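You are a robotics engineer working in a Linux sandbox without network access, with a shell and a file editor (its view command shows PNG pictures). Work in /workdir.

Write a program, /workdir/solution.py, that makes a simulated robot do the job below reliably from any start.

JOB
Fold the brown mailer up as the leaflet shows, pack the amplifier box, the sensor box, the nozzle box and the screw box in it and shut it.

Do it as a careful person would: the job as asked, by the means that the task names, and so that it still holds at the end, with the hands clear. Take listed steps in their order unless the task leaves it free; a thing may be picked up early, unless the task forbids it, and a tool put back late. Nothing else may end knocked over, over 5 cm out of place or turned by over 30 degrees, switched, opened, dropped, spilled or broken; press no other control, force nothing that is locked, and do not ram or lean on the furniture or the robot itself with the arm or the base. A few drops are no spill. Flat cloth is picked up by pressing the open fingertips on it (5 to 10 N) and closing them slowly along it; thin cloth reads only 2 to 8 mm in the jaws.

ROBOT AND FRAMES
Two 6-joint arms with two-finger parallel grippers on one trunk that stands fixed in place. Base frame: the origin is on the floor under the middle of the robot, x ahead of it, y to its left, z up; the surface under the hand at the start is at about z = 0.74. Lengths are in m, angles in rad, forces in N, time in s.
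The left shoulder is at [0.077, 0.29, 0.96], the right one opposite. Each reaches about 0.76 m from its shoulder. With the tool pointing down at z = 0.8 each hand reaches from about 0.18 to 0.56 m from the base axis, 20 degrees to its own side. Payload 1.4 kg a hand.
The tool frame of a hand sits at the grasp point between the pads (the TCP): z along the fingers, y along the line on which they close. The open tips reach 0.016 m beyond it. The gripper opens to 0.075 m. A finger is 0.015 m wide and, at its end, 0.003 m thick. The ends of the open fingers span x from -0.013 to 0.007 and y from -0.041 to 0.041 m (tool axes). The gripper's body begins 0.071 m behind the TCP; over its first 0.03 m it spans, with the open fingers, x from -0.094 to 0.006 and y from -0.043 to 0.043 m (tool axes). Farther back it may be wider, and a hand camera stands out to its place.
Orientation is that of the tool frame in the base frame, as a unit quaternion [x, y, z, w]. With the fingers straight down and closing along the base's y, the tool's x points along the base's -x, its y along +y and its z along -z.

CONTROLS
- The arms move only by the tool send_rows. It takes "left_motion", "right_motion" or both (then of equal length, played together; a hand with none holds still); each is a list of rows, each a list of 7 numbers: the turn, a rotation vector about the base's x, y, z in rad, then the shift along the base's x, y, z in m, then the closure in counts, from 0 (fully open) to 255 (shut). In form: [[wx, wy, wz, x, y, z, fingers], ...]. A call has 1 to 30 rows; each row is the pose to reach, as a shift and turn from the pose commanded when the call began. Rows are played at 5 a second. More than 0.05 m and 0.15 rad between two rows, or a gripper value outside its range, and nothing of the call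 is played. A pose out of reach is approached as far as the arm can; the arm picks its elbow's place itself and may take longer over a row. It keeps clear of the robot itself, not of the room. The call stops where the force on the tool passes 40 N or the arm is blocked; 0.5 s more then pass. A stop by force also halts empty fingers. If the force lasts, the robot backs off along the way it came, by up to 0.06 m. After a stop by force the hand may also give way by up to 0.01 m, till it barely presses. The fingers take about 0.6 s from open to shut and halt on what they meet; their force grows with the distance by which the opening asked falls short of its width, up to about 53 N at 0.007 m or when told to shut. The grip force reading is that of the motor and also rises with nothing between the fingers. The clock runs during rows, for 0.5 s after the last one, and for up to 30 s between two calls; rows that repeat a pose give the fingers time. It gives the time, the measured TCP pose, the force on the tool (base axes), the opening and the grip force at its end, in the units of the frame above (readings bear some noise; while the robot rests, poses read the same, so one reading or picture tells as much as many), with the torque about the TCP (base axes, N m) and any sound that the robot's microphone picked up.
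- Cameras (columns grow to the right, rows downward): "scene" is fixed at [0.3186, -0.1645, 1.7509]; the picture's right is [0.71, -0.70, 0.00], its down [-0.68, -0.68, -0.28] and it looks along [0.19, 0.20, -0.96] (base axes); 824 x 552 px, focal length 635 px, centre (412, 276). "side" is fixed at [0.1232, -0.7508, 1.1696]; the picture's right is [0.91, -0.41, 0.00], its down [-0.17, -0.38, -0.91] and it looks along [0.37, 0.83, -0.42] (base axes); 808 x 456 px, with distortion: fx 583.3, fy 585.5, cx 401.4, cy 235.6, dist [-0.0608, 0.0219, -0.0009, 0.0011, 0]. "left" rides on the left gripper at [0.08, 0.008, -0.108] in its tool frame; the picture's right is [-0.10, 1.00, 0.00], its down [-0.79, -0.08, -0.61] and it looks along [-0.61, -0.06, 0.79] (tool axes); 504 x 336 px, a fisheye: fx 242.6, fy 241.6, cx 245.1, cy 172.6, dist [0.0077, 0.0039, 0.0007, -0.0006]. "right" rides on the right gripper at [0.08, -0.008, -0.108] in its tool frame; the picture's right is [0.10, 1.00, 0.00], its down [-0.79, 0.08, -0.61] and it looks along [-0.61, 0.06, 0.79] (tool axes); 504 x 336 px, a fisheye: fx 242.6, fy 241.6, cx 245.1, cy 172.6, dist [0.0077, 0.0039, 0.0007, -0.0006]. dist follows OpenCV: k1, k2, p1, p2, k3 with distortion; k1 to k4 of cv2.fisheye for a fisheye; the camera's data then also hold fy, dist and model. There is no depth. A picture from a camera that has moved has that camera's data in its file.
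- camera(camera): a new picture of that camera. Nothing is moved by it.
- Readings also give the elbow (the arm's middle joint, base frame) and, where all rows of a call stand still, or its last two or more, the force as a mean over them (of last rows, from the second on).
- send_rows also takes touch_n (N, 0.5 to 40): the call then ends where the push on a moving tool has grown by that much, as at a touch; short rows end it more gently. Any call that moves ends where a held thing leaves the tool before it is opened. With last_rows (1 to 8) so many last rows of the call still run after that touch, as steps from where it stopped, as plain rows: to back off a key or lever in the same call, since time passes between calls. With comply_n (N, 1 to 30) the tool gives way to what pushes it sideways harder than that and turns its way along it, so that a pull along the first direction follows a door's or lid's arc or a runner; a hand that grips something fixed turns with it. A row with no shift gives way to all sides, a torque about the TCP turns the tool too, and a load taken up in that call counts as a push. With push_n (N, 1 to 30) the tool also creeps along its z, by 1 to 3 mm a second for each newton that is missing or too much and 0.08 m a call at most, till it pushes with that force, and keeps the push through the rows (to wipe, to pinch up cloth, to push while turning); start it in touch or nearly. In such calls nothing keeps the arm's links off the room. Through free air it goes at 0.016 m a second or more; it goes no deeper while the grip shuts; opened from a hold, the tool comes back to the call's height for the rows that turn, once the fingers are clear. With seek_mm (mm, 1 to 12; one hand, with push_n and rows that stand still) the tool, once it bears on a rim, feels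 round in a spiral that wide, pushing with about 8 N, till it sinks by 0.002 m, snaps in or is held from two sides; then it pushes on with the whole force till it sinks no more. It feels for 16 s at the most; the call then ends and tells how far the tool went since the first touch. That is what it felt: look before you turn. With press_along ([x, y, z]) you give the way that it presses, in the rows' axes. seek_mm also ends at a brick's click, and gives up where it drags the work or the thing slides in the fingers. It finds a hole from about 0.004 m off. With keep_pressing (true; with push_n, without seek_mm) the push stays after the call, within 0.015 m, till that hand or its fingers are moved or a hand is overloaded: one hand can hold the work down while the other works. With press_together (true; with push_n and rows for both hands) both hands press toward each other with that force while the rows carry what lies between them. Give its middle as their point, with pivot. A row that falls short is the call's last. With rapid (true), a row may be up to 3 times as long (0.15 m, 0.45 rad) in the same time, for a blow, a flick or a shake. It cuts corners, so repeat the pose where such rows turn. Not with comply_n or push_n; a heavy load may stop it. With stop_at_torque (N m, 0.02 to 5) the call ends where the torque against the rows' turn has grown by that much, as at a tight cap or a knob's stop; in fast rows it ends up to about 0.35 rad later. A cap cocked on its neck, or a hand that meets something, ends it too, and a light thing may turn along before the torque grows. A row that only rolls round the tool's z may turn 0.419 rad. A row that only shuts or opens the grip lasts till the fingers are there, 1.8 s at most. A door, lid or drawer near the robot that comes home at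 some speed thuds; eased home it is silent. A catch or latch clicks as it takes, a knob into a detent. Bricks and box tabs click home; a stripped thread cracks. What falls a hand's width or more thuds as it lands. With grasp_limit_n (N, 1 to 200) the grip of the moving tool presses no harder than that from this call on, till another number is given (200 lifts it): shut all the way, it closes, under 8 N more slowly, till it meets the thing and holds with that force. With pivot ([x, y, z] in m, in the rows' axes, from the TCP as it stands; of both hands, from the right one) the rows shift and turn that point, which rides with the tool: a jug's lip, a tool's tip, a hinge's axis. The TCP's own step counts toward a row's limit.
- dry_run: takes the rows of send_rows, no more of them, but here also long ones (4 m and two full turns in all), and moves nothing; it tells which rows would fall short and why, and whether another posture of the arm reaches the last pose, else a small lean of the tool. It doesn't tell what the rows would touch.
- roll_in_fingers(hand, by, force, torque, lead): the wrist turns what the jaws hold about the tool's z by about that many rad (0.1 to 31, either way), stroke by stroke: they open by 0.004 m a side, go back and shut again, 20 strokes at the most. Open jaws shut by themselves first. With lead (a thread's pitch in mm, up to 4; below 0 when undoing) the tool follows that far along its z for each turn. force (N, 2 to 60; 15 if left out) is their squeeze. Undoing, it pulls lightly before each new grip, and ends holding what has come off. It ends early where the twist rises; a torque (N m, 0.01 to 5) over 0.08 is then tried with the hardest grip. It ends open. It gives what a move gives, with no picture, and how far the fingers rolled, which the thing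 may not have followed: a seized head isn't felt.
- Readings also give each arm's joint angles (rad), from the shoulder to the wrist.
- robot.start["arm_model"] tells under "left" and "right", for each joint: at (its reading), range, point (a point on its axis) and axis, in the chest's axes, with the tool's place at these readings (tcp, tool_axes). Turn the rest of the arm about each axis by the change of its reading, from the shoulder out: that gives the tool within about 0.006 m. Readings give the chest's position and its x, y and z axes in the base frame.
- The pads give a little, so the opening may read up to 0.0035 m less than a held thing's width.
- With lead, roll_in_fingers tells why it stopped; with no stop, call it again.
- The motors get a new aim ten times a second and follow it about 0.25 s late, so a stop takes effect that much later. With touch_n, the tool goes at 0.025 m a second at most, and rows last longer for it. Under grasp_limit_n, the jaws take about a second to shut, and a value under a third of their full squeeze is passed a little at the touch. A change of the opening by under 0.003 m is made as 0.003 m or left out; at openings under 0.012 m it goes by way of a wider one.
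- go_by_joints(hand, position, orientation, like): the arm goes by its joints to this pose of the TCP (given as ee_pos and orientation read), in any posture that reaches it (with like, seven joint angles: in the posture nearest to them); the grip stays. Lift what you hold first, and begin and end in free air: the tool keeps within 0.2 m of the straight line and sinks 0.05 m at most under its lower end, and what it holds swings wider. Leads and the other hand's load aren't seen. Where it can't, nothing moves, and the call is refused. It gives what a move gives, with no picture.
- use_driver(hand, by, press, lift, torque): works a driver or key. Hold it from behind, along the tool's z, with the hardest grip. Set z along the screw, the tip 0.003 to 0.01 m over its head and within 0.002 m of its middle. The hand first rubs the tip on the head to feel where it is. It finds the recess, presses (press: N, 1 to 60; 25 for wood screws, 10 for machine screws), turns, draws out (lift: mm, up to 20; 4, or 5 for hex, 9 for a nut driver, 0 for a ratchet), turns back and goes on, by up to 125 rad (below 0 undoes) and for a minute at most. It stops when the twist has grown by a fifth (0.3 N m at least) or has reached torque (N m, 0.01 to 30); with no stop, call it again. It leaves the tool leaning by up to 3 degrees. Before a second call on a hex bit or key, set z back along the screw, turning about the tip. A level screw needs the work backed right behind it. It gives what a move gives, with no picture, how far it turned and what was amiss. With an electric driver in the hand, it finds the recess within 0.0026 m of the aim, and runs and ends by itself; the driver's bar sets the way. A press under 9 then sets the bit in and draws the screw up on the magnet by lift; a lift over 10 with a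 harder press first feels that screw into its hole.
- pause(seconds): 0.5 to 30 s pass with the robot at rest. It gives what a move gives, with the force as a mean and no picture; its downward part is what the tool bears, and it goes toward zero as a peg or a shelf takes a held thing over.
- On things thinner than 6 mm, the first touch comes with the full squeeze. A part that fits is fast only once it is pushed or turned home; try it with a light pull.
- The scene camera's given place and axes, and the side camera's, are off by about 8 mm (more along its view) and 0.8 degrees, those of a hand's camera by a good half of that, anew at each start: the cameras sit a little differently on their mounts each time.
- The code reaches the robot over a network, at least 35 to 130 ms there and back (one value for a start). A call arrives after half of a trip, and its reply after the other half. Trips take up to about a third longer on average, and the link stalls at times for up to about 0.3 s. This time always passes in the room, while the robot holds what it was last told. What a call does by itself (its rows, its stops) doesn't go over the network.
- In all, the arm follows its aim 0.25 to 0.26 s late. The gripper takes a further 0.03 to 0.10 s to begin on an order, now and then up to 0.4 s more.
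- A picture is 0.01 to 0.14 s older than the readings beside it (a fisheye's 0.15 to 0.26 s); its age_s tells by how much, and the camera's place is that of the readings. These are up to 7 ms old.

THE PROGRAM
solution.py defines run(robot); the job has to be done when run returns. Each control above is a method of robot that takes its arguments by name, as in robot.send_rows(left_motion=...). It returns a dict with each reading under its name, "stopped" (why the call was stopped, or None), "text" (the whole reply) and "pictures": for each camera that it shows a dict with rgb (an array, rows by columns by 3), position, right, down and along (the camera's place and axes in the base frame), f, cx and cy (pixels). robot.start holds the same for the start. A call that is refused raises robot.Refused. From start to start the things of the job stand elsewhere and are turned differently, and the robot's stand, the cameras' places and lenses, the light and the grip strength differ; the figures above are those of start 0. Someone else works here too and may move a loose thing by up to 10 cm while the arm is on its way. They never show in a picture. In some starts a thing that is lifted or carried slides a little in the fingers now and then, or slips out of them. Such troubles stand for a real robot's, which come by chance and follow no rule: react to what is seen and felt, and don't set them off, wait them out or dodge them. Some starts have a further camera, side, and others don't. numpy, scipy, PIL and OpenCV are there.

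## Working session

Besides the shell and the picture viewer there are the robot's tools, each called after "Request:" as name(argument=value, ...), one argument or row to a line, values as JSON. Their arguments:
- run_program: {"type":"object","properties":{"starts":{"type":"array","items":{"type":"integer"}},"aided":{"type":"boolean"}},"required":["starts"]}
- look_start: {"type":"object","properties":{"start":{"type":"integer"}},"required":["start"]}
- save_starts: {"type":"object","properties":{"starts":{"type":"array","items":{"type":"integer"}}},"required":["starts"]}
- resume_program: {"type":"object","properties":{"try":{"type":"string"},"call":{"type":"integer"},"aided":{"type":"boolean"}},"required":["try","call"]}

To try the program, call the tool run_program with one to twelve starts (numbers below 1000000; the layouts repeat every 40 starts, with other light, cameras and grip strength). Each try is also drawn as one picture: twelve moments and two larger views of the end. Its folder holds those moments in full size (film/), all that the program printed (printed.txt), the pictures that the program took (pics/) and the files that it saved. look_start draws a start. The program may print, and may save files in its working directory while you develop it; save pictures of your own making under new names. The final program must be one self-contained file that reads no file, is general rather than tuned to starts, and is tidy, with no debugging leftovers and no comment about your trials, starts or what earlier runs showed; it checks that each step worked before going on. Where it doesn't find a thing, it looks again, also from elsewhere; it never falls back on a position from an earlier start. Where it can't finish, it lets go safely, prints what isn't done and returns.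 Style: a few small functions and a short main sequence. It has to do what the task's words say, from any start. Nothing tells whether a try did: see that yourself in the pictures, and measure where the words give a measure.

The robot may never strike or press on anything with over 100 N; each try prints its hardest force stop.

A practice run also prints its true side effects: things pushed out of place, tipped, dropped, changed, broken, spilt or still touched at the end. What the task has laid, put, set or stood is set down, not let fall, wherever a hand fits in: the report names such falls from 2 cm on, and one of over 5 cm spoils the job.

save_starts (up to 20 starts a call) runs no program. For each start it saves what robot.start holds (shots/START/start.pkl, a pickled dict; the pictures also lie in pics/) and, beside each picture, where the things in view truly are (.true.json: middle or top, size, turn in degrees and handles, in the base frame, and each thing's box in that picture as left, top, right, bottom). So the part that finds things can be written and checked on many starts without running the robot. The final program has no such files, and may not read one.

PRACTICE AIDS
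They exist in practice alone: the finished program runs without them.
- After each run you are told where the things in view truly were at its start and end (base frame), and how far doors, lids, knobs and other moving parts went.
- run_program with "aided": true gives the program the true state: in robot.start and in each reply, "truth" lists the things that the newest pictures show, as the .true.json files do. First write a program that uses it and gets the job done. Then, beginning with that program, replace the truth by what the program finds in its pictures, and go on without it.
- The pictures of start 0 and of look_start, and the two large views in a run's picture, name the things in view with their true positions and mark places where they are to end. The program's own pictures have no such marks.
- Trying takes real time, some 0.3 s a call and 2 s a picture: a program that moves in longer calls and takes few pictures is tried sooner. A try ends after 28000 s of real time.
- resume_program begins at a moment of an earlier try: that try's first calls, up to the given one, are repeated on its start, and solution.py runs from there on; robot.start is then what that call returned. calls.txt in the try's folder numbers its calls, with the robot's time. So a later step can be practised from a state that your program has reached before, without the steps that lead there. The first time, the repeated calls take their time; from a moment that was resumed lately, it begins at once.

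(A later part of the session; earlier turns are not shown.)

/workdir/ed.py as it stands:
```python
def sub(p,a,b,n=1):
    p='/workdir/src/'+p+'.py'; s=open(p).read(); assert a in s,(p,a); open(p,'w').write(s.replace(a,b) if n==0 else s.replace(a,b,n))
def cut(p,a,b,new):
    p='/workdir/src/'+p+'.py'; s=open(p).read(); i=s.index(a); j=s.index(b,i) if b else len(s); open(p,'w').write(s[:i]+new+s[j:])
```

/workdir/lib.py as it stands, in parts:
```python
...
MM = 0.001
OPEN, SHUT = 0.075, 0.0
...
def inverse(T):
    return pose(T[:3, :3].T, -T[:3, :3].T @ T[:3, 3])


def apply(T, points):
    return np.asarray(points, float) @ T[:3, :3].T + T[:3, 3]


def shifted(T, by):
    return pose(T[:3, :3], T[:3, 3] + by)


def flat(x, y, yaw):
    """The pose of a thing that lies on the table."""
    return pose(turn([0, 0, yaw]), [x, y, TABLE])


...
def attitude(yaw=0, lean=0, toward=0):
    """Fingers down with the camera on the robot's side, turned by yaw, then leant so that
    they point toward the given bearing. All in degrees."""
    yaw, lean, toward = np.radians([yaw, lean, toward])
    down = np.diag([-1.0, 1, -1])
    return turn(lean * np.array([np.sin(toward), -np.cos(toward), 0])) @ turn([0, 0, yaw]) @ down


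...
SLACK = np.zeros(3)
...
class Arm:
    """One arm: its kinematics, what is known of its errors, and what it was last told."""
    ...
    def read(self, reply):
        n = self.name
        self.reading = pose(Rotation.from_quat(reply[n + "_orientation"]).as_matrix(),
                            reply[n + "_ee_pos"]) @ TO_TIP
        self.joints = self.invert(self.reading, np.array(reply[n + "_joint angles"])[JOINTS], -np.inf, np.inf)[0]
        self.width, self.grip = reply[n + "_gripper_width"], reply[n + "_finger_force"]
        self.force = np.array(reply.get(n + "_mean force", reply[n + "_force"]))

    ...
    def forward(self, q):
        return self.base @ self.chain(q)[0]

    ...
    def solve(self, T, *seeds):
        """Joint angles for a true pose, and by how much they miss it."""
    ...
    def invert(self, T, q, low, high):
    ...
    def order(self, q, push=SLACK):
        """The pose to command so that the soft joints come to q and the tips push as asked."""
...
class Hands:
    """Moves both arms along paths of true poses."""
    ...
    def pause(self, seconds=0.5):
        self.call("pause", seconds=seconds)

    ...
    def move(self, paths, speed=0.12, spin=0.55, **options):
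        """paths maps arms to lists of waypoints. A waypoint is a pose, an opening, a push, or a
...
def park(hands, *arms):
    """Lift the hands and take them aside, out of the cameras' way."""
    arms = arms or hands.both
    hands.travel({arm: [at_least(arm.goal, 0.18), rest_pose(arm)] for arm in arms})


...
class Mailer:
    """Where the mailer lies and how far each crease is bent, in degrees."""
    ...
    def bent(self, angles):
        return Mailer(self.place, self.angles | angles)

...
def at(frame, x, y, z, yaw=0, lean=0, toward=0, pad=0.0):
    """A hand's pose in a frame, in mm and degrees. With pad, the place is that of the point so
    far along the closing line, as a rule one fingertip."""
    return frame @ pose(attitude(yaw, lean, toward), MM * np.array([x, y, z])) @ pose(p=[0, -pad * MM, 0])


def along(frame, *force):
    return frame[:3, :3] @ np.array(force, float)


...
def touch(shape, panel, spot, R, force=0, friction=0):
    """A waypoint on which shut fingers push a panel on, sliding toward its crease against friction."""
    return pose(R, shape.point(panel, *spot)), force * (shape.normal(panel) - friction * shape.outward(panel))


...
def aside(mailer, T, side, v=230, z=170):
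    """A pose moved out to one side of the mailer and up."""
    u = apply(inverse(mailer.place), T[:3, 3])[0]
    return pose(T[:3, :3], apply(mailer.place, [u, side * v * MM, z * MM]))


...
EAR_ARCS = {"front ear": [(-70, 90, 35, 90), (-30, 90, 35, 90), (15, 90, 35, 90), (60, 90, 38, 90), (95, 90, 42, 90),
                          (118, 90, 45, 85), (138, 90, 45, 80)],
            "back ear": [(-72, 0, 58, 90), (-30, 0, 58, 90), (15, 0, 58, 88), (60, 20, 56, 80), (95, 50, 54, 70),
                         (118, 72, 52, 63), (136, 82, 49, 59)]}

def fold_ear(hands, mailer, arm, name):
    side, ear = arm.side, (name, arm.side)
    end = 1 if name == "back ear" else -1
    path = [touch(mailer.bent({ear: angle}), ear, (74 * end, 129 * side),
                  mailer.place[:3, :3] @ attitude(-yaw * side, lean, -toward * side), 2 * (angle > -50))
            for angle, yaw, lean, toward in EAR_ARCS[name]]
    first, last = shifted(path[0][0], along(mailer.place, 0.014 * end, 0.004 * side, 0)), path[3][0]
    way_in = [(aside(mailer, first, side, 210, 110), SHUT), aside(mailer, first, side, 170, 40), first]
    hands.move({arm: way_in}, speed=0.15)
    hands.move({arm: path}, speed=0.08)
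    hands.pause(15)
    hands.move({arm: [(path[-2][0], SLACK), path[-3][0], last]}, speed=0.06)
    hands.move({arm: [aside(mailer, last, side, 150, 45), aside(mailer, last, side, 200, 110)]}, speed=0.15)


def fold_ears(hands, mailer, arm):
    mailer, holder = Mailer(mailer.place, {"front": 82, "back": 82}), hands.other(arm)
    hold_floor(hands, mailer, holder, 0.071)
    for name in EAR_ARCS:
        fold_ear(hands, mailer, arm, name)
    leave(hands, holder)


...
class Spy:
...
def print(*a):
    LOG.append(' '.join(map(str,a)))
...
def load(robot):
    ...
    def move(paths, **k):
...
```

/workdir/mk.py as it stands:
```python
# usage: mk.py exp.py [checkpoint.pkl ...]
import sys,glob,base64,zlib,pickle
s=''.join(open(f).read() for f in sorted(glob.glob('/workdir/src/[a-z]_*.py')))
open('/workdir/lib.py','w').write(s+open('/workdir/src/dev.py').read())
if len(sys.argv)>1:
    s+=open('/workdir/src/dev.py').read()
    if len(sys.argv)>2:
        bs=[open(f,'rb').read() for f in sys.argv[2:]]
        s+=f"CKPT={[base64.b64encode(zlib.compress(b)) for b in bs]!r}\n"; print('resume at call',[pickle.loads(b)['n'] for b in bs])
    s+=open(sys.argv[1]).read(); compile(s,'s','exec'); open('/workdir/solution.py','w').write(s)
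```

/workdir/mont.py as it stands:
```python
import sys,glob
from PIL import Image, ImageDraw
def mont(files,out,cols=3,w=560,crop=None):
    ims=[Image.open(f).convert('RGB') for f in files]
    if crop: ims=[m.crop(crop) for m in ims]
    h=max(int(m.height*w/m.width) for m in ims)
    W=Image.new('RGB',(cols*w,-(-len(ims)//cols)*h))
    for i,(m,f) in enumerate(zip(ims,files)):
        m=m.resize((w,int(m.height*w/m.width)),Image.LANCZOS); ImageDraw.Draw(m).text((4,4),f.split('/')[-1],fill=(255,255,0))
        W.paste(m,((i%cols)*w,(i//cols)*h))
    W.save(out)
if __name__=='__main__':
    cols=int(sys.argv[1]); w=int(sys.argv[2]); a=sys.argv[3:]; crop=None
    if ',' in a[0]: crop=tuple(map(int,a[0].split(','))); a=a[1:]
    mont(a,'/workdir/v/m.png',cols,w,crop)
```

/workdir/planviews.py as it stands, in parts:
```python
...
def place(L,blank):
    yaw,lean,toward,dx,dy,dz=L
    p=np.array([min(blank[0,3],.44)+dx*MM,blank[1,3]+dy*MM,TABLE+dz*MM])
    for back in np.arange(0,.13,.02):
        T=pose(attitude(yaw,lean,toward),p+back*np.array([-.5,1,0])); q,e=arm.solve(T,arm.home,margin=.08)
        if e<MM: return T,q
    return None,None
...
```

```bash
cd /workdir; for s in 35 95 32; do echo "== $s"; sed -n '/==== 4/,$p' runs/121_start$s/log.txt | python3 -c "
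import sys,re
L=sys.stdin.read().split('\n')
for i,l in enumerate(L):
    m=re.match(r'\[(\d+)\] (ear ?\w+):(.*)\|',l)
    if m:
        be=re.findall(r'\b(?:[LR]be|B|lid)=\S+',m[3]); rows=[x for x in L[i+1:i+3] if x.startswith('   ')]
        rows=[x for x in rows if abs(float(re.search(r'goal \[\s*(\S+)\s+(\S+)',x)[2]))>30 or 'w 0' in x or 'w -' in x]
        print(m[1],m[2],' '.join(be),*[re.sub(r' +',' ',x) for x in rows])
    elif 'SEE' in l or 'STOP' in l or 'TXT' in l: print(l[:150])
"; done; grep -c ok sr2.txt; grep -v " ok " sr2.txt | cut -c1-400
```

```text
== 35
[255] SEE q0.99 [429.   0.] 0.5 err [1. 0.] -0.5 F=97/97? B=93/92? lid=-27/-27? Lfe=-45/-45? Rfe=-45/-45? Lbe=-44/-45? Rbe=-43/-45?
265 ear first Lbe=-44 B=81 lid=-25? Rbe=-43  left tip [105. 105. 8.1] goal [110. 103.6 16.1] F [12.4 1.5 -4.6] w 0.0 g 45.6 rot 1.2
268 ear0 Lbe=-33 B=81 lid=-25? Rbe=-43  left tip [ 98.3 105.7 11.2] goal [96. 99.7 16.1] F [13.1 3.3 -4.7] w 0.0 g 45.4 rot 1.0
271 ear1 Lbe=-3 B=81 lid=-25? Rbe=-43  left tip [ 71.1 124.4 12.5] goal [ 79.6 122.3 18.4] F [ 7.8 -0.4 -3.7] w 0.0 g 45.6 rot 2.5
274 ear2 Lbe=40 B=81 lid=-25? Rbe=-43  left tip [ 40.1 125.9 18.1] goal [ 50.5 127.6 22.5] F [ 7.2 1.3 -3.8] w 0.0 g 45.3 rot 2.5
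277 ear3 Lbe=68 B=81 lid=-25? Rbe=-43  left tip [ 18.2 108.6 25.7] goal [ 26.2 110.5 25.9] F [ 2.6 0.8 -4. ] w 0.0 g 45.1 rot 1.8
280 ear4 Lbe=100 B=81 lid=-25? Rbe=-43  left tip [17.5 85.8 27.2] goal [20.1 87.9 26.7] F [ 7.4 0.5 -5.7] w 0.0 g 45.1 rot 0.8
283 ear5 Lbe=125 B=81 lid=-25? Rbe=-43  left tip [24.3 70.2 29.2] goal [23.7 72.8 26.2] F [ 0.5 1.2 -0.8] w 0.0 g 45.6 rot 1.0
286 ear6 Lbe=148 B=81 lid=-25? Rbe=-43  left tip [36.4 58.8 31.8] goal [30.5 62.7 25.2] F [-2.7 1.6 -0.7] w 0.0 g 45.5 rot 1.6
[292] SEE q0.99 [429.   0.] 0.2 err [1. 0.] 0.2 F=80/80? B=80/81? lid=-21/-25? Lfe=90/91? Rfe=-46/-45? Lbe=91/89? Rbe=-44/-43?
302 ear first Lbe=89 B=81 lid=-25 Rbe=-43  right tip [ 105.6 -105.3 5.3] goal [ 109.4 -104.3 16.1] F [ 6.4 -0.2 -3.9] w 0.0 g 45.1 rot 1.2
305 ear0 Lbe=89 B=83 lid=-25? Rbe=-35  right tip [ 106.9 -103.7 22.7] goal [ 96.4 -100.3 16.1] F [ 8.9 -1.9 -2.9] w 0.0 g 44.5 rot 2.5
308 ear1 Lbe=89 B=83 lid=-25? Rbe=29  right tip [ 83.6 -122.9 26.7] goal [ 79.8 -122.8 18.4] F [-9.5 0.8 2.6] w 0.0 g 44.9 rot 1.6
311 ear2 Lbe=89 B=82 lid=-25? Rbe=5  right tip [ 44.8 -124.4 21.3] goal [ 53.9 -127. 22.5] F [ 4.8 -0.6 -4.1] w 0.0 g 44.1 rot 2.6
314 ear3 Lbe=89 B=82 lid=-25? Rbe=5  right tip [ 13. -105.4 22.3] goal [ 29.4 -110.2 25.9] F [ 2.7 -1.5 -2.5] w 0.0 g 44.7 rot 3.5
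317 ear4 Lbe=89 B=82 lid=-25? Rbe=5  right tip [ 21.4 -81.6 29.2] goal [ 23.1 -87.6 26.7] F [ 6.5 0.4 -4. ] w 0.0 g 45.0 rot 1.5
320 ear5 Lbe=89 B=82 lid=-25? Rbe=5  right tip [ 30.5 -65.1 31.5] goal [ 26.5 -72.5 26.2] F [ 3.1 0.7 -4.1] w 0.0 g 44.5 rot 1.6
323 ear6 Lbe=89 B=82 lid=-25? Rbe=5  right tip [ 39.9 -57. 32.4] goal [ 33.2 -62.3 25.2] F [ 2.6 0.5 -4. ] w 0.0 g 44.7 rot 2.2
[329] SEE q0.99 [427.  -0.] -0.8 err [ 1. -0.] 0.2 F=80/80? B=81/82? lid=-22/-25? Lfe=90/91? Rfe=90/91? Lbe=90/89?
339 ear first Lbe=89 B=82 lid=-25? Rbe=5  right tip [ 115.8 -104.4 32.8] goal [ 109.3 -104.3 16.1] F [-7.6 -0.6 2.9] w 0.0 g 45.3 rot 2.6
342 ear0 Lbe=89 B=82 lid=-25? Rbe=5  right tip [ 95.3 -102.8 13.7] goal [ 95.3 -100.4 16.1] F [ 9.9 -1.8 -3.6] w 0.0 g 44.8 rot 0.3
345 ear1 Lbe=89 B=82 lid=-25? Rbe=5  right tip [ 70.2 -124.7 9.2] goal [ 78.8 -122.8 18.4] F [ 8.8 -0. -5.4] w 0.0 g 44.7 rot 1.9
348 ear2 Lbe=89 B=82 lid=-25? Rbe=38  right tip [ 41. -125.6 17.6] goal [ 49.6 -127.9 22.5] F [ 9.3 -1.5 -3.9] w 0.0 g 44.7 rot 1.9
351 ear3 Lbe=89 B=82 lid=-25? Rbe=69  right tip [ 20.1 -108.3 24.1] goal [ 25.4 -110.7 25.9] F [ 7. -1.3 -4.3] w 0.0 g 44.9 rot 1.3
354 ear4 Lbe=89 B=83 lid=-25? Rbe=105  right tip [ 16.9 -83.7 27.1] goal [ 19.5 -88. 26.7] F [ 7.9 -0.5 -4.5] w 0.0 g 45.7 rot 1.1
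357 ear5 Lbe=89 B=83 lid=-25? Rbe=128  right tip [ 24.2 -68.7 28.6] goal [ 23.2 -72.9 26.2] F [ 6.5 0. -4.7] w 0.0 g 45.0 rot 0.8
360 ear6 Lbe=89 B=79 lid=-25? Rbe=144  right tip [ 35.2 -59.8 29.8] goal [ 30.1 -62.9 25.2] F [-3.1 -2.4 0.1] w 0.0 g 44.7 rot 1.5
[366] SEE q0.99 [426.2   0. ] -0.8 err [1.2 0. ] 0.2 F=80/80? B=81/79? lid=-26/-25? Lfe=90/91? Rfe=90/93? Lbe=92/89? Rbe=90/87?
== 95
[246] SEE q0.94 [403.5  -0.7] -0.8 err [2.5 1.3] -0.8 F=96/97? B=100/96? lid=-28/-24? Lfe=-44/-44? Rfe=-43/-44? Lbe=-45/-45? Rbe=-46/-45?
256 ear first Rbe=-45 B=82 Lbe=-45 lid=-24?  left tip [111.9 103.9 16.7] goal [111.9 104.5 16.1] F [ 6.9 1.8 -2.5] w 0.0 g 40.2 rot 0.4
259 ear0 Rbe=-45 B=82 Lbe=-32 lid=-24?  left tip [ 98.1 102.4 13. ] goal [ 97.8 100.7 16.1] F [12.3 2.9 -5.1] w 0.0 g 39.8 rot 0.4
262 ear1 Rbe=-45 B=82 Lbe=-3 lid=-24?  left tip [ 73. 123.5 13.5] goal [ 81.5 123.3 18.4] F [10.4 0.6 -5.3] w 0.0 g 40.4 rot 2.0
265 ear2 Rbe=-45 B=82 Lbe=39 lid=-24?  left tip [ 44. 126.9 18.6] goal [ 52.4 128.7 22.5] F [ 9.1 2. -4.3] w 0.0 g 40.1 rot 2.0
268 ear3 Rbe=-45 B=82 Lbe=70 lid=-24?  left tip [ 22.1 109. 25.5] goal [ 28.1 111.8 25.9] F [ 6.4 1.3 -3. ] w 0.0 g 40.0 rot 1.8
271 ear4 Rbe=-45 B=82 Lbe=103 lid=-24?  left tip [19.4 86. 28. ] goal [21.9 89.1 26.7] F [ 4.7 0.7 -2.7] w 0.0 g 40.4 rot 1.0
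274 ear5 Rbe=-45 B=82 Lbe=127 lid=-24?  left tip [27.6 70.4 28.9] goal [25.5 74. 26.2] F [ 4.8 -0.3 -2.6] w 0.0 g 39.9 rot 1.0
277 ear6 Rbe=-45 B=82 Lbe=147 lid=-24?  left tip [38.2 59.7 30.3] goal [32.2 63.9 25.2] F [-0.1 0.8 -0.9] w 0.0 g 40.2 rot 1.5
[283] SEE q0.96 [402.7  -0.7] -0.8 err [1.7 1.3] 0.2 F=81/81? B=82/82? lid=-23/-24? Lfe=90/93? Rfe=-44/-44? Lbe=90/88? Rbe=-47/-45?
293 ear first Rbe=-45 B=82 Lbe=88 lid=-24?  right tip [ 107.7 -105.2 16. ] goal [ 108.3 -104.7 16.1] F [-6.5 0.3 2.1] w 0.0 g 40.3 rot 0.2
296 ear0 Rbe=-31 B=83 Lbe=88 lid=-24?  right tip [ 94.5 -104. 11.1] goal [ 94.3 -100.6 16.1] F [12.7 -2. -5.5] w 0.0 g 39.8 rot 0.6
299 ear1 Rbe=-4 B=83 Lbe=88 lid=-24?  right tip [ 72.5 -122.8 12.4] goal [ 79.6 -121.4 18.4] F [ 8.1 0.1 -3.2] w 0.0 g 40.2 rot 2.0
302 ear2 Rbe=40 B=83 Lbe=88 lid=-24?  right tip [ 41.7 -124.2 18.4] goal [ 50.4 -126.5 22.5] F [ 9.5 -1.7 -4.2] w 0.0 g 40.1 rot 2.4
305 ear3 Rbe=70 B=83 Lbe=88 lid=-24?  right tip [ 18.6 -106.4 24.9] goal [ 26.2 -109.4 25.9] F [ 5.6 -1.8 -4.4] w 0.0 g 39.6 rot 2.0
308 ear4 Rbe=102 B=83 Lbe=88 lid=-24?  right tip [ 18.4 -83.5 26.8] goal [ 20.2 -86.7 26.7] F [-1.4 -0.8 -0.7] w 0.0 g 40.3 rot 1.0
311 ear5 Rbe=124 B=83 Lbe=88 lid=-24?  right tip [ 25.7 -68.4 28.2] goal [ 24. -71.6 26.2] F [ 3.4 1.3 -2.4] w 0.0 g 40.2 rot 0.9
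314 ear6 Rbe=143 B=79 Lbe=88 lid=-24?  right tip [ 37. -57.5 31.6] goal [ 30.8 -61.5 25.2] F [-2.9 -3.3 -2.8] w 0.0 g 40.2 rot 1.6
[320] SEE q0.96 [402.7  -1.4] -0.8 err [1.7 0.6] 0.2 F=80/80? B=78/79? lid=-21/-24? Lfe=90/92? Rfe=90/92? Lbe=90/88? Rbe=90/86?
== 32
  TXT 231 ["right hand out of reach, approached as far as the arm can: row 7 (row 7: the arm would meet the robot's body; short by 0.005 m and 0.017 r
  TXT 232 ["right hand out of reach, approached as far as the arm can: row 1 (row 1: the arm would meet the robot's body; short by 0.039 m and 0.105 r
[239] SEE q0.98 [402.   0.] -0.5 err [-1.  0.] 0.5 F=98/97? B=95/94? lid=-23/-22? Lfe=-44/-44? Rfe=-43/-44? Lbe=-44/-44? Rbe=-45/-44?
249 ear first lid=-22? B=81 Lbe=-44 Rbe=-43  left tip [106.8 104.7 17.2] goal [106. 105.6 16.1] F [ 4.8 0.6 -0.2] w 0.0 g 43.1 rot 0.5
252 ear0 lid=-22? B=81 Lbe=-31 Rbe=-43  left tip [ 92.7 105.3 11.9] goal [ 92.1 102.4 16.1] F [12.4 2.7 -5.5] w 0.0 g 43.3 rot 0.5
255 ear1 lid=-22? B=81 Lbe=-2 Rbe=-43  left tip [ 67.5 123.6 13.9] goal [ 75.3 123.7 18.4] F [11.1 0.6 -5.9] w 0.0 g 43.2 rot 2.1
258 ear2 lid=-22? B=81 Lbe=39 Rbe=-43  left tip [ 38.5 125.5 20.2] goal [ 46.1 128.5 22.5] F [ 6.2 2.5 -3.3] w 0.0 g 43.3 rot 2.1
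261 ear3 lid=-22? B=81 Lbe=70 Rbe=-43  left tip [ 17.2 107.8 25.5] goal [ 22.1 111. 25.9] F [ 8.6 2.8 -4.7] w 0.0 g 43.2 rot 1.7
264 ear4 lid=-22? B=81 Lbe=102 Rbe=-43  left tip [14.7 85.2 27.6] goal [16.4 88.2 26.7] F [ 5.6 0.8 -3.3] w 0.0 g 42.8 rot 1.0
267 ear5 lid=-22? B=81 Lbe=127 Rbe=-43  left tip [22.6 69.4 29.2] goal [20.3 73.2 26.2] F [ 4.6 -1.7 -4.9] w 0.0 g 43.6 rot 0.9
270 ear6 lid=-22? B=81 Lbe=145 Rbe=-43  left tip [32.6 60.8 29.9] goal [27.3 63.2 25.2] F [-1.3 1.1 -3.6] w 0.0 g 43.2 rot 1.2
[276] SEE q0.98 [401.2   0. ] -1.0 err [-0.8  0. ] 0.0 F=82/81? B=82/81? lid=-23/-22? Lfe=90/93? Rfe=-45/-44? Lbe=90/88? Rbe=-44/-43?
286 ear first lid=-22? B=81 Lbe=88 Rbe=-43  right tip [ 109.6 -104. 19.9] goal [ 107.2 -103.5 16.1] F [ 2.6 -1.4 2.4] w 0.0 g 43.7 rot 0.7
289 ear0 lid=-22? B=82 Lbe=88 Rbe=-30  right tip [ 91.5 -103.6 8.8] goal [ 93.2 -99.6 16.1] F [ 5.2 -1.4 -3.6] w 0.0 g 43.7 rot 1.3
292 ear1 lid=-22? B=82 Lbe=88 Rbe=-1  right tip [ 67.4 -122. 11.8] goal [ 76.7 -122. 18.4] F [ 3.8 1.5 -4.6] w 0.0 g 42.9 rot 2.5
295 ear2 lid=-22? B=82 Lbe=88 Rbe=42  right tip [ 38.4 -123.3 19. ] goal [ 47.5 -127. 22.5] F [ 9.7 -3. -4.9] w 0.0 g 42.9 rot 2.4
298 ear3 lid=-22? B=82 Lbe=88 Rbe=69  right tip [ 17.1 -107.7 24.4] goal [ 23.3 -109.8 25.9] F [ 2.8 -0.3 -2.9] w 0.0 g 43.0 rot 1.4
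301 ear4 lid=-22? B=82 Lbe=88 Rbe=103  right tip [ 15.9 -83.4 27.3] goal [ 17.4 -87.1 26.7] F [ 2.7 -2.2 -1. ] w 0.0 g 42.9 rot 0.8
304 ear5 lid=-22? B=82 Lbe=88 Rbe=126  right tip [ 22.8 -69.1 28.4] goal [ 21.2 -72. 26.2] F [-0.5 -1.1 -3.4] w 0.0 g 43.1 rot 1.2
307 ear6 lid=-22? B=80 Lbe=88 Rbe=144  right tip [ 32.5 -57.9 30.7] goal [ 28.1 -62. 25.2] F [-0.6 -1.2 -2.5] w 0.0 g 43.6 rot 1.6
[313] SEE q0.98 [401.2   0. ] -0.6 err [0.2 1. ] 0.4 F=80/80? B=85/80? lid=-30/-22? Lfe=90/92? Rfe=91/92? Lbe=90/88? Rbe=90/87?
99
99 FAIL there is no place for the amplifier box 4s (0.2, -0.53) [] {'amp': (257, 248, 20), 'sen': (371, 158, 105), 'noz': (435, -427, 77), 'scr': (540, -343, 21)}
```

```bash
cd /workdir && d=runs/121_start35; ls $d/s30* $d/s34* | tr '\n' ' '; python3 mont.py 3 460 $(ls $d/s30[0-9]_* $d/s34[3-5]_*| head -9); grep -h "^cal\|TROUBLE\|STOP\|TXT" $d/log.txt | cut -c1-220; python3 - <<'EOF'
import pickle,glob,numpy as np
np.set_printoptions(precision=2,suppress=True)
for f in sorted(glob.glob('runs/121*/ck_4.pkl'))+sorted(glob.glob('runs/118*/ck_4.pkl')):
    d=pickle.load(open(f,'rb')); print(f[5:18],*[np.degrees(a['friction']) for a in d['arms']])
EOF
```

```text
runs/121_start35/s300_right.jpg runs/121_start35/s300_side.jpg runs/121_start35/s303_right.jpg runs/121_start35/s303_side.jpg runs/121_start35/s306_right.jpg runs/121_start35/s306_side.jpg runs/121_start35/s309_right.jpg runs/121_start35/s309_side.jpg runs/121_start35/s340_right.jpg runs/121_start35/s340_side.jpg runs/121_start35/s343_right.jpg runs/121_start35/s343_side.jpg runs/121_start35/s346_right.jpg runs/121_start35/s346_side.jpg runs/121_start35/s349_right.jpg runs/121_start35/s349_side.jpg cal left 14 / 14 rms [1.1 1.1 0.8] max 2.3 [ 0.3 -0.2  0.1  3.5  0.6 -0.4]
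cal right 14 / 14 rms [1.  1.1 1.4] max 3.5 [-1.2  0.4  0.1 -4.8 -2.6  1.5]
  TXT 115 ["left hand out of reach, approached as far as the arm can: row 1 (row 1: the arm can't take that pose from this posture; short by 0.0 m and 0.07 rad)"]
  STOP 134 send_rows stopped in row 27 (left hand): the force on the tool passed its limit at 40
TROUBLE <function stroke at 0x7f3caae64860> Stopped('stopped in row 27 (left hand): the force on the tool passed its limit at 40 N (the readings are from after the stop); the commanded pose is n
  STOP 156 send_rows stopped in row 5 (left hand): the force on the tool passed its limit at 40 
TROUBLE <function fold_back at 0x7f3caae64f40> Stopped('stopped in row 5 (left hand): the force on the tool passed its limit at 40 N (the readings are from after the stop); the commanded pose is no
121_start32/c [0.15 0.66 0.44 0.46 0.51 0.27] [0.18 0.7  0.53 0.56 0.45 0.34]
121_start35/c [0.12 0.72 0.53 0.41 0.42 0.3 ] [0.13 0.69 0.38 0.39 0.47 0.28]
121_start95/c [0.14 0.72 0.48 0.37 0.45 0.39] [0.12 0.61 0.45 0.3  0.37 0.36]
118_start102/ [0.15 0.69 0.48 0.48 0.45 0.35] [0.1  0.74 0.46 0.35 0.58 0.4 ]
118_start103/ [0.14 0.79 0.52 0.47 0.49 0.39] [0.1  0.74 0.48 0.4  0.48 0.18]
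118_start41/c [0.15 0.68 0.48 0.4  0.45 0.43] [0.22 0.65 0.42 0.43 0.54 0.28]
118_start45/c [0.12 0.7  0.49 0.26 0.52 0.28] [0.13 0.71 0.46 0.4  0.42 0.33]
118_start82/c [0.11 0.69 0.47 0.32 0.44 0.27] [0.15 0.81 0.47 0.41 0.5  0.34]
118_start84/c [0.09 0.77 0.46 0.35 0.44 0.29] [0.09 0.76 0.48 0.41 0.4  0.36]
118_start87/c [0.11 0.72 0.45 0.48 0.35 0.3 ] [0.16 0.74 0.48 0.45 0.44 0.41]
118_start90/c [0.14 0.71 0.47 0.35 0.42 0.34] [0.15 0.7  0.48 0.51 0.45 0.3 ]
118_start93/c [0.1  0.71 0.43 0.52 0.45 0.37] [0.12 0.79 0.5  0.37 0.42 0.28]
118_start95/c [0.14 0.72 0.53 0.38 0.45 0.38] [0.13 0.66 0.46 0.36 0.48 0.33]
118_start96/c [0.12 0.68 0.51 0.44 0.42 0.33] [0.14 0.74 0.49 0.44 0.47 0.29]
118_start99/c [0.13 0.72 0.47 0.43 0.47 0.29] [0.15 0.65 0.52 0.34 0.46 0.33]
```

View /workdir/v/m.png

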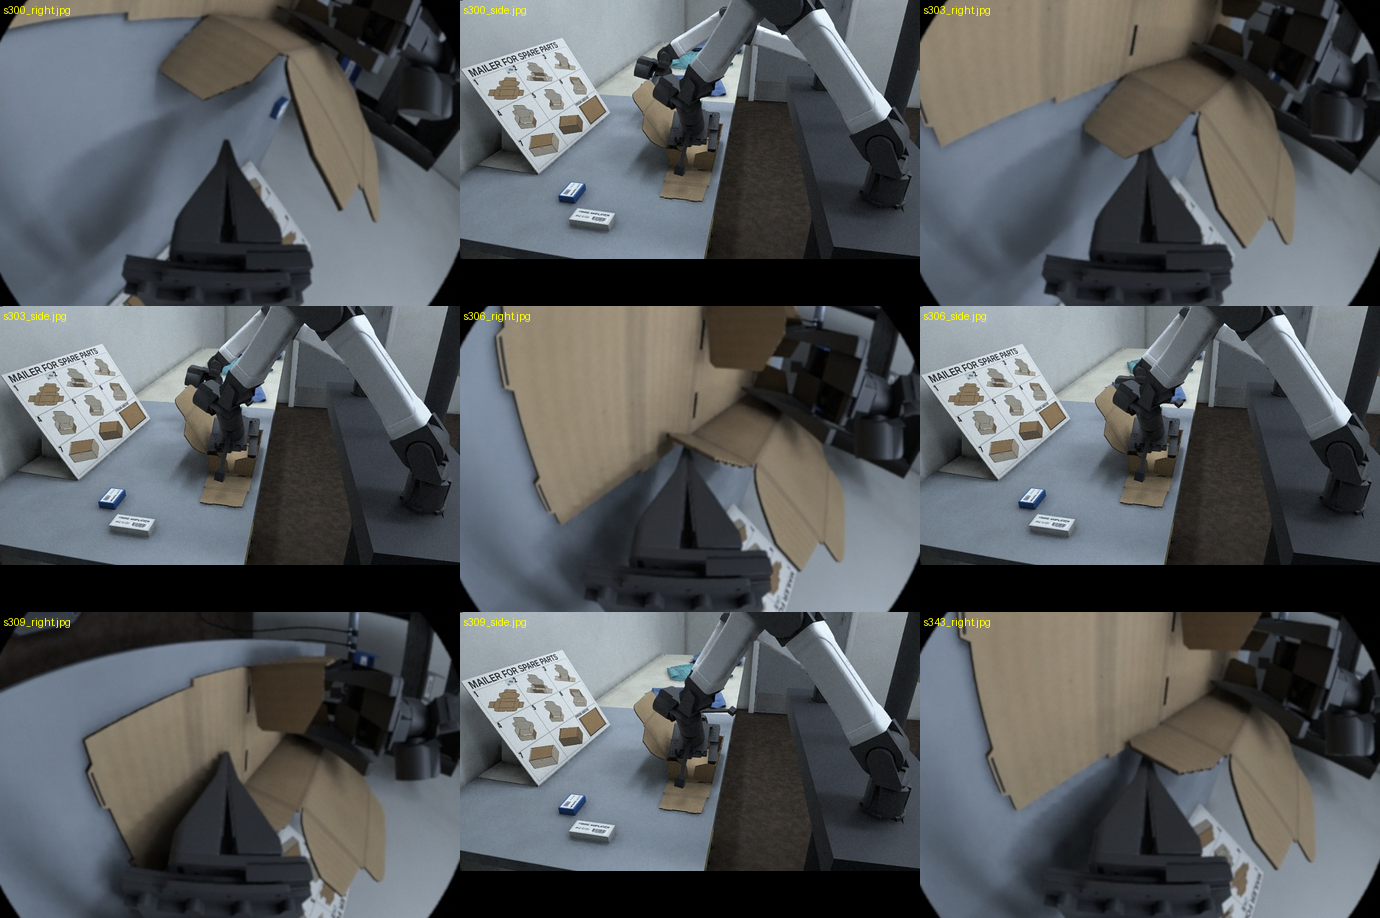

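```bash
cd /workdir && cat > earj.py <<'EOF'
from lib import *
import pickle,sys
for run in ('121_start35','121_start95','118_start93'):
    d=pickle.load(open(f'runs/{run}/ck_5.pkl','rb')); place=d['extra']['m'][0]
    for x in d['arms']:
        arm=Arm.__new__(Arm); arm.__dict__.update(x); side=arm.side
        mailer=Mailer(place,{"front":82,"back":82}); ear=("back ear",side)
        path = [touch(mailer.bent({ear: angle}), ear, (74, 129 * side), mailer.place[:3, :3] @ attitude(-yaw * side, lean, -toward * side), 2 * (angle > -50)) for angle, yaw, lean, toward in EAR_ARCS['back ear']]
        first = shifted(path[0][0], along(mailer.place, 0.014, 0.004 * side, 0))
        say(run,arm.name,place[:2,3]/MM)
        q=arm.home
        for T in [aside(mailer, first, side, 210, 110), aside(mailer, first, side, 170, 40), first]+[p[0] for p in path[:5]]:
            q,miss=arm.solve(T,q,arm.home); say('   ',np.degrees(q-arm.offset),'%.1f'%(miss/MM))
say(np.degrees(arm.limits).T)
EOF
python3 earj.py
```

```text
121_start35 left [426.2   0. ]
    [ -7.1  76.2  27.8  84.6  32.4 -13.7] 0.0
    [-2.7 75.  46.  60.7 31.7 -5.6] 0.0
    [ 4.7 73.3 55.5 41.4 31.8  8.1] 0.0
    [ 5.3 69.3 63.9 36.  31.9  9.2] 0.0
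    [ 2.8 65.9 70.3 36.9 31.6  4.6] 0.0
    [ 2.2 57.9 86.1 26.9 31.8  5.2] 0.0
    [  6.6  44.2 108.8   1.4  36.7  -2.4] 0.0
    [ 14.7  34.6 124.6 -20.   47.5 -20.7] 0.0
121_start35 right [426.2   0. ]
    [-5.9 78.8 22.9 86.9 34.8 -8.1] 5.9
    [-1.5 86.8 22.9 77.  34.4 -4.1] 1.1
    [ 5.6 83.2 36.  57.2 34.6  8.4] 0.0
    [ 6.2 77.  49.  49.6 34.7  9.4] 0.0
    [ 3.8 72.4 58.  48.9 34.4  5. ] 0.0
    [ 3.4 63.  76.8 37.1 34.6  5.9] 0.0
    [  7.6  48.7 101.2  10.9  39.9  -2.2] 0.0
    [ 15.2  39.1 117.4 -10.2  50.7 -21.3] 0.0
121_start95 left [402.7  -1.4]
    [ -6.8  73.4  34.5  86.2  32.4 -12.7] 0.0
    [-2.3 73.9 49.5 63.7 31.7 -4.4] 0.0
    [ 5.1 72.5 58.3 44.4 31.7  9.7] 0.0
    [ 5.7 68.7 66.3 39.2 31.8 10.8] 0.0
    [ 3.2 65.5 72.5 40.3 31.6  6. ] 0.0
    [ 2.7 57.6 87.9 30.3 31.7  6.8] 0.0
    [  7.2  44.1 110.3   4.8  36.8  -0.7] 0.0
    [ 15.3  34.7 125.9 -16.6  47.6 -18.8] 0.0
121_start95 right [402.7  -1.4]
    [ -6.4  71.3  38.8  84.1  35.8 -13.2] 0.0
    [-1.8 72.7 52.  62.3 35.2 -4.7] 0.0
    [ 5.6 71.8 59.8 43.3 35.4  9.4] 0.0
    [ 6.3 68.2 67.6 38.2 35.5 10.5] 0.0
    [ 3.8 64.8 74.  39.2 35.2  5.9] 0.0
    [ 3.3 57.1 89.3 29.2 35.4  6.7] 0.0
    [  7.9  43.9 111.2   4.1  40.8  -0.9] 0.0
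    [ 16.2  34.7 126.2 -16.5  52.  -19.5] 0.0
118_start93 left [464.3  -0.5]
    [ -9.3  78.9  22.9  86.9  27.2 -15.6] 27.4
    [-3.7 86.1 22.9 68.3 30.  -2.4] 4.6
    [ 3.3 89.  22.9 57.8 30.2  7.7] 1.1
    [ 3.8 81.2 39.2 49.7 30.2  7.8] 0.0
    [ 1.5 75.4 50.7 47.6 30.   3.5] 0.0
    [ 1.1 64.7 71.8 34.7 30.1  4.4] 0.0
    [ 5.3 49.8 97.5  8.1 35.3 -4. ] 0.0
    [ 12.6  39.9 114.3 -13.1  45.8 -23.3] 0.0
118_start93 right [464.3  -0.5]
    [-8.3 78.7 22.9 86.9 28.7 -9.6] 36.3
    [-2.4 85.9 22.9 66.3 32.3  5.7] 9.6
    [ 4.5 88.9 22.9 56.4 32.4 15.2] 5.6
    [ 5.  88.9 22.9 60.  32.1 12.5] 1.2
    [ 2.7 81.7 37.3 57.7 31.9  7.2] 0.0
    [ 2.2 68.2 64.1 42.  32.   7.9] 0.0
    [ 6.1 51.8 92.7 13.7 36.5 -0.2] 0.0
    [ 13.   41.  111.1  -9.2  46.3 -18.9] 0.0
[[-148.   -88.    21.8  -88.     2.  -118. ]
 [ 173.   118.   175.    88.   178.   118. ]]
```

```bash
cd /workdir && for r in 299,324 336,361; do sed -n "${r}p" runs/121_start35/calls.txt | awk '{if($4=="send_rows") printf "%s:%.1f ",$1,$2-p; p=$2}'; echo; done; sed -n "290,315p" runs/121_start95/calls.txt | awk '{if($4=="send_rows") printf "%s:%.1f ",$1,$2-p; p=$2}'; echo; cat > earj2.py <<'EOF'
from lib import *
import pickle,sys
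d=pickle.load(open(f'runs/121_start35/ck_5.pkl','rb')); place=flat(.429,0,np.radians(.2))
class Rb:
    Refused=KeyError
H=Hands.__new__(Hands); H.both=tuple(Arm.__new__(Arm) for _ in range(2)); H.left,H.right=H.both
for a,x in zip(H.both,d['arms']): a.__dict__.update(x)
arm=H.right; M=inverse(place)
def play(steps,**k):
    say('call')
    for T,o,push in steps[arm]:
        q,miss=arm.solve(T); aim=arm.order(q,push); told=arm.invert(aim,q-arm.offset,-np.inf,np.inf)[0]
        say('  goal',apply(M,T[:3,3])/MM,'miss %.1f'%(miss/MM),'cmd',apply(M,arm.forward(told+arm.offset)[:3,3])/MM,np.degrees(told))
    arm.goal=T; arm.opening=o
H.play=play; H.pause=lambda s=0:None
mailer=Mailer(place,{"front":82,"back":82})
import io,contextlib
_s=say; say=lambda *a:None
H.move({arm:[at(place,0,-200,110,90,40,90)]}); fold_ear(H,mailer,arm,'front ear'); say=_s
fold_ear(H,mailer,arm,'back ear')
EOF
python3 earj2.py | head -62 | tail -46
```

```text
299:649.8 300:5.2 303:0.8 306:1.1 309:1.0 312:1.5 315:1.8 318:1.7 321:1.0 
336:742.5 337:5.0 340:0.8 343:1.0 346:1.0 349:1.4 352:1.8 355:1.7 358:1.0 
290:717.9 293:0.9 296:1.0 299:1.0 302:1.6 305:1.9 308:1.7 311:1.0 315:3.3 
  goal [ 108.  -196.7   86.7] miss 15.0 cmd [  92.4 -197.2   87.5] [ -4.5  81.8  22.8  87.1  33.8 -10.6]
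  goal [ 108.  -183.3   63.3] miss 23.9 cmd [  84.2 -186.9   67.8] [ -3.3  84.3  22.8  87.1  33.2 -12.6]
  goal [ 108. -170.   40.] miss 4.1 cmd [ 106.6 -169.3   34.3] [-1.1 87.2 22.7 74.8 35.  -2.7]
  goal [ 108.  -148.2   32. ] miss 2.5 cmd [ 107.1 -147.1   27.2] [ 1.3 88.2 22.7 71.7 34.6  0.4]
  goal [ 108.  -126.4   24.1] miss 1.3 cmd [ 107.3 -125.5   19.2] [ 3.6 89.1 22.7 68.2 34.6  3.8]
  goal [ 108.  -104.6   16.1] miss 0.4 cmd [ 107.7 -104.2   10.4] [ 5.9 90.1 22.7 64.5 35.   7.4]
call
  goal [  94.  -100.6   16.1] miss 0.0 cmd [  95.7 -100.    19.2] [ 6.5 79.9 41.8 54.5 35.1  8.1]
  goal [  85.7 -111.8   17.2] miss 0.0 cmd [  84.6 -113.7   19.7] [ 5.  77.1 47.8 54.3 34.6  5.4]
  goal [  77.4 -123.    18.4] miss 0.0 cmd [  72.7 -125.3   20.3] [ 3.8 74.8 52.7 54.7 34.3  3.1]
  goal [  62.8 -125.5   20.5] miss 0.0 cmd [  56.5 -125.    23. ] [ 3.8 69.1 64.1 47.8 34.2  4.2]
  goal [  48.2 -128.1   22.5] miss 0.0 cmd [  40.3 -125.3   25.4] [ 3.8 64.4 73.4 42.1 34.1  4.7]
  goal [  42.2 -123.7   23.4] miss 0.0 cmd [  33.7 -119.    25.7] [ 5.1 60.2 80.4 34.9 35.3  2.3]
  goal [  36.2 -119.4   24.2] miss 0.0 cmd [  28.  -113.9   27.1] [ 6.1 56.3 87.  27.9 36.4  0.3]
  goal [  30.1 -115.1   25.1] miss 0.0 cmd [  22.6 -108.9   28.5] [ 7.3 52.7 93.1 21.  37.4 -1.7]
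  goal [  24.1 -110.8   25.9] miss 0.0 cmd [  17.3 -103.8   30. ] [ 8.4 49.4 98.9 14.2 38.6 -3.7]
  goal [  23.1 -107.    26. ] miss 0.0 cmd [  17.3 -100.    30.5] [  9.5  47.4 101.7  10.5  40.3  -6.8]
  goal [  22.1 -103.2   26.2] miss 0.0 cmd [ 17.5 -96.1  31.1] [ 10.7  45.5 104.5   6.8  42.   -9.9]
  goal [ 21.1 -99.4  26.3] miss 0.0 cmd [ 17.8 -92.2  31.8] [ 11.9  43.7 107.3   3.   43.8 -13. ]
  goal [ 20.1 -95.7  26.5] miss 0.0 cmd [ 18.2 -88.3  32.6] [ 13.1  42.  110.1  -1.   45.5 -16.2]
  goal [ 19.2 -91.9  26.6] miss 0.0 cmd [ 18.7 -84.4  33.6] [ 14.4  40.5 112.8  -5.   47.3 -19.4]
  goal [ 18.2 -88.1  26.7] miss 0.0 cmd [ 19.1 -80.4  34.7] [ 15.6  39.2 115.5  -9.1  49.1 -22.8]
  goal [ 18.9 -85.1  26.6] miss 0.0 cmd [ 21.2 -77.4  35.3] [ 16.8  38.4 116.6 -10.8  51.1 -26.3]
  goal [ 19.7 -82.1  26.5] miss 0.0 cmd [ 23.2 -74.4  36. ] [ 18.   37.6 117.8 -12.6  53.2 -29.8]
  goal [ 20.5 -79.   26.4] miss 0.0 cmd [ 25.2 -71.3  36.8] [ 19.2  36.9 119.  -14.5  55.2 -33.4]
  goal [ 21.2 -76.   26.3] miss 0.0 cmd [ 27.1 -68.3  37.6] [ 20.4  36.4 120.2 -16.5  57.3 -37. ]
  goal [ 22.  -73.   26.2] miss 0.0 cmd [ 29.  -65.3  38.5] [ 21.6  36.  121.4 -18.7  59.3 -40.5]
  goal [ 25.4 -68.   25.7] miss 0.0 cmd [ 36.8 -59.8  41.2] [ 23.5  35.9 120.  -17.5  62.9 -45.1]
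  goal [ 28.9 -63.   25.2] miss 0.0 cmd [ 41.4 -55.5  40.2] [ 25.3  36.1 119.5 -17.4  66.5 -49.7]
call
  goal [ 25.4 -68.   25.7] miss 0.0 cmd [ 30.5 -64.3  35.4] [ 23.   36.  121.1 -17.6  62.3 -44.5]
  goal [ 22.  -73.   26.2] miss 0.0 cmd [ 21.3 -72.7  28.5] [ 21.   36.5 121.9 -17.3  59.1 -39.9]
  goal [ 21.2 -76.   26.3] miss 0.0 cmd [ 19.7 -76.1  22.5] [ 19.8  37.9 119.9 -14.5  57.2 -36.4]
  goal [ 20.5 -79.   26.4] miss 0.0 cmd [ 18.9 -79.1  22.7] [ 18.5  38.5 118.6 -12.6  55.2 -32.9]
  goal [ 19.7 -82.1  26.5] miss 0.0 cmd [ 18.1 -82.1  23. ] [ 17.3  39.1 117.4 -10.8  53.3 -29.4]
  goal [ 18.9 -85.1  26.6] miss 0.0 cmd [ 17.4 -85.1  23.2] [ 16.   39.8 116.1  -9.2  51.3 -25.9]
  goal [ 18.2 -88.1  26.7] miss 0.0 cmd [ 16.6 -88.1  23.5] [ 14.8  40.7 115.   -7.7  49.4 -22.4]
  goal [ 19.2 -91.9  26.6] miss 0.0 cmd [ 17.6 -91.9  23.5] [ 13.5  42.  112.2  -3.8  47.6 -19.1]
  goal [ 20.1 -95.7  26.5] miss 0.0 cmd [ 18.6 -95.7  23.5] [ 12.3  43.5 109.4  -0.   45.9 -15.9]
  goal [ 21.1 -99.4  26.3] miss 0.0 cmd [ 19.6 -99.5  23.5] [ 11.   45.1 106.5   3.6  44.2 -12.8]
  goal [  22.1 -103.2   26.2] miss 0.0 cmd [  20.6 -103.3   23.5] [  9.8  46.8 103.6   7.2  42.4  -9.6]
  goal [  23.1 -107.    26. ] miss 0.0 cmd [  21.6 -107.1   23.4] [  8.6  48.7 100.8  10.8  40.7  -6.6]
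  goal [  24.1 -110.8   25.9] miss 0.0 cmd [  22.7 -110.9   23.4] [ 7.5 50.7 98.  14.2 39.  -3.5]
call
  goal [  24.1 -130.4   35.5] miss 0.0 cmd [  27.4 -130.3   42.5] [ 4.9 48.  97.2 19.5 38.1 -8.2]
  goal [  24.1 -150.    45. ] miss 0.0 cmd [  27.3 -150.    52.1] [  2.2  47.   95.9  25.3  37.3 -12.5]
```

```bash
cd /workdir && python3 - <<'EOF'
from ed import *
cut('h_sides','def fold_ear(','def fold_ears','''def fold_ear(hands, mailer, arm, name):
    """Come in behind an ear and push it round. The farther off the mailer lies, the more the fingers
    point away from the robot at a back ear, so that the arm is never stretched."""
    side, ear = arm.side, (name, arm.side)
    end = 1 if name == "back ear" else -1
    slant = np.interp(mailer.place[0, 3], [0.38, 0.47], [3, 26]) * (end > 0)
    path = [touch(mailer.bent({ear: angle}), ear, (74 * end, 129 * side),
                  mailer.place[:3, :3] @ attitude(-yaw * side, lean, -min(toward, 90 - slant) * side), 2 * (angle > -50))
            for angle, yaw, lean, toward in EAR_ARCS[name]]
    first, last = shifted(path[0][0], along(mailer.place, 14 * end + 0.35 * slant, 4 * side, 0) * MM), path[3][0]
    outside = shifted(aside(mailer, first, side, 210, 110), along(mailer.place, -0.04 * (end > 0), 0, 0))
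    hands.move({arm: [(outside, SHUT), aside(mailer, first, side, 170, 40), first]}, speed=0.15)
    hands.move({arm: path}, speed=0.08)
    hands.pause(15)
    hands.move({arm: [(path[-2][0], SLACK), path[-3][0], last]}, speed=0.06)
    hands.move({arm: [aside(mailer, last, side, 150, 45), aside(mailer, last, side, 200, 110)]}, speed=0.15)


''')
EOF
python3 mk.py; cat > stretch.py <<'EOF'
# least elbow bend / largest miss / largest joint step per call of each step, planned offline
import lib
from lib import *
import pickle,sys
lib.dbg=lambda *a,**k:None; lib.check=lambda *a:None
def rig(run):
    d=pickle.load(open(f'runs/{run}/ck_4.pkl','rb'))
    H=Hands.__new__(Hands); H.both=tuple(Arm.__new__(Arm) for _ in range(2)); H.left,H.right=H.both; H.clicks=0; H.out=[]
    for a,x in zip(H.both,d['arms']): a.__dict__.update(x); a.lost=False
    def play(steps,**k):
        for arm in steps:
            el,ms,st=[],[],[]
            for T,o,push in steps[arm]:
                q0=arm.goal_joints; q,miss=arm.solve(T); arm.order(q,push); el.append(np.degrees(q-arm.offset)[2]); ms.append(miss/MM); st.append(np.degrees(abs(q-q0)[2]))
            arm.goal=T; arm.opening=o; arm.joints=q-arm.offset
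            import inspect; fr=[f for f in inspect.stack(0) if f.function not in('play','move','travel','follow','keep_up')][0]
            H.out.append((fr.function,fr.lineno,arm.name[0],min(el),max(ms),max(st)))
    H.play=play; H.pause=lambda s=0:None
    return H
if __name__=='__main__':
  for run in ('121_start35','121_start95','118_start93'):
    for x in (.39,.41,.43,.45,.47):
        H=rig(run); m=Mailer(flat(x,0,0))
        for arm in H.both: fold_ears(H,m,arm); park(H)
        o=[r for r in H.out if r[0]=='fold_ear']
        say(run,x,' | '.join('%s el%.0f m%.0f s%.0f'%r[2:] for i,r in enumerate(o) if i%8 in(4,5)))
EOF
python3 stretch.py
```

```text
121_start35 0.39 l el81 m0 s3 | l el89 m0 s5 | r el66 m0 s4 | r el76 m0 s5
121_start35 0.41 l el82 m0 s3 | l el90 m0 s5 | r el67 m0 s4 | r el76 m0 s5
121_start35 0.43 l el83 m0 s3 | l el90 m0 s5 | r el68 m0 s4 | r el76 m0 s5
121_start35 0.45 l el83 m0 s4 | l el90 m0 s5 | r el69 m0 s5 | r el76 m0 s5
121_start35 0.47 l el83 m0 s4 | l el89 m0 s5 | r el68 m0 s5 | r el75 m0 s5
121_start95 0.39 l el73 m0 s4 | l el82 m0 s5 | r el70 m0 s4 | r el79 m0 s5
121_start95 0.41 l el74 m0 s4 | l el82 m0 s5 | r el71 m0 s4 | r el80 m0 s5
121_start95 0.43 l el75 m0 s4 | l el83 m0 s5 | r el72 m0 s4 | r el80 m0 s5
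121_start95 0.45 l el75 m0 s4 | l el82 m0 s5 | r el72 m0 s4 | r el80 m0 s5
121_start95 0.47 l el75 m0 s4 | l el81 m0 s5 | r el72 m0 s5 | r el79 m0 s5
118_start93 0.39 l el77 m0 s3 | l el86 m0 s5 | r el76 m0 s3 | r el85 m0 s5
118_start93 0.41 l el78 m0 s3 | l el87 m0 s5 | r el78 m0 s3 | r el86 m0 s5
118_start93 0.43 l el79 m0 s4 | l el87 m0 s5 | r el79 m0 s4 | r el86 m0 s5
118_start93 0.45 l el80 m0 s4 | l el87 m0 s5 | r el79 m0 s4 | r el86 m0 s5
118_start93 0.47 l el79 m0 s4 | l el86 m0 s5 | r el79 m0 s4 | r el85 m0 s5
```

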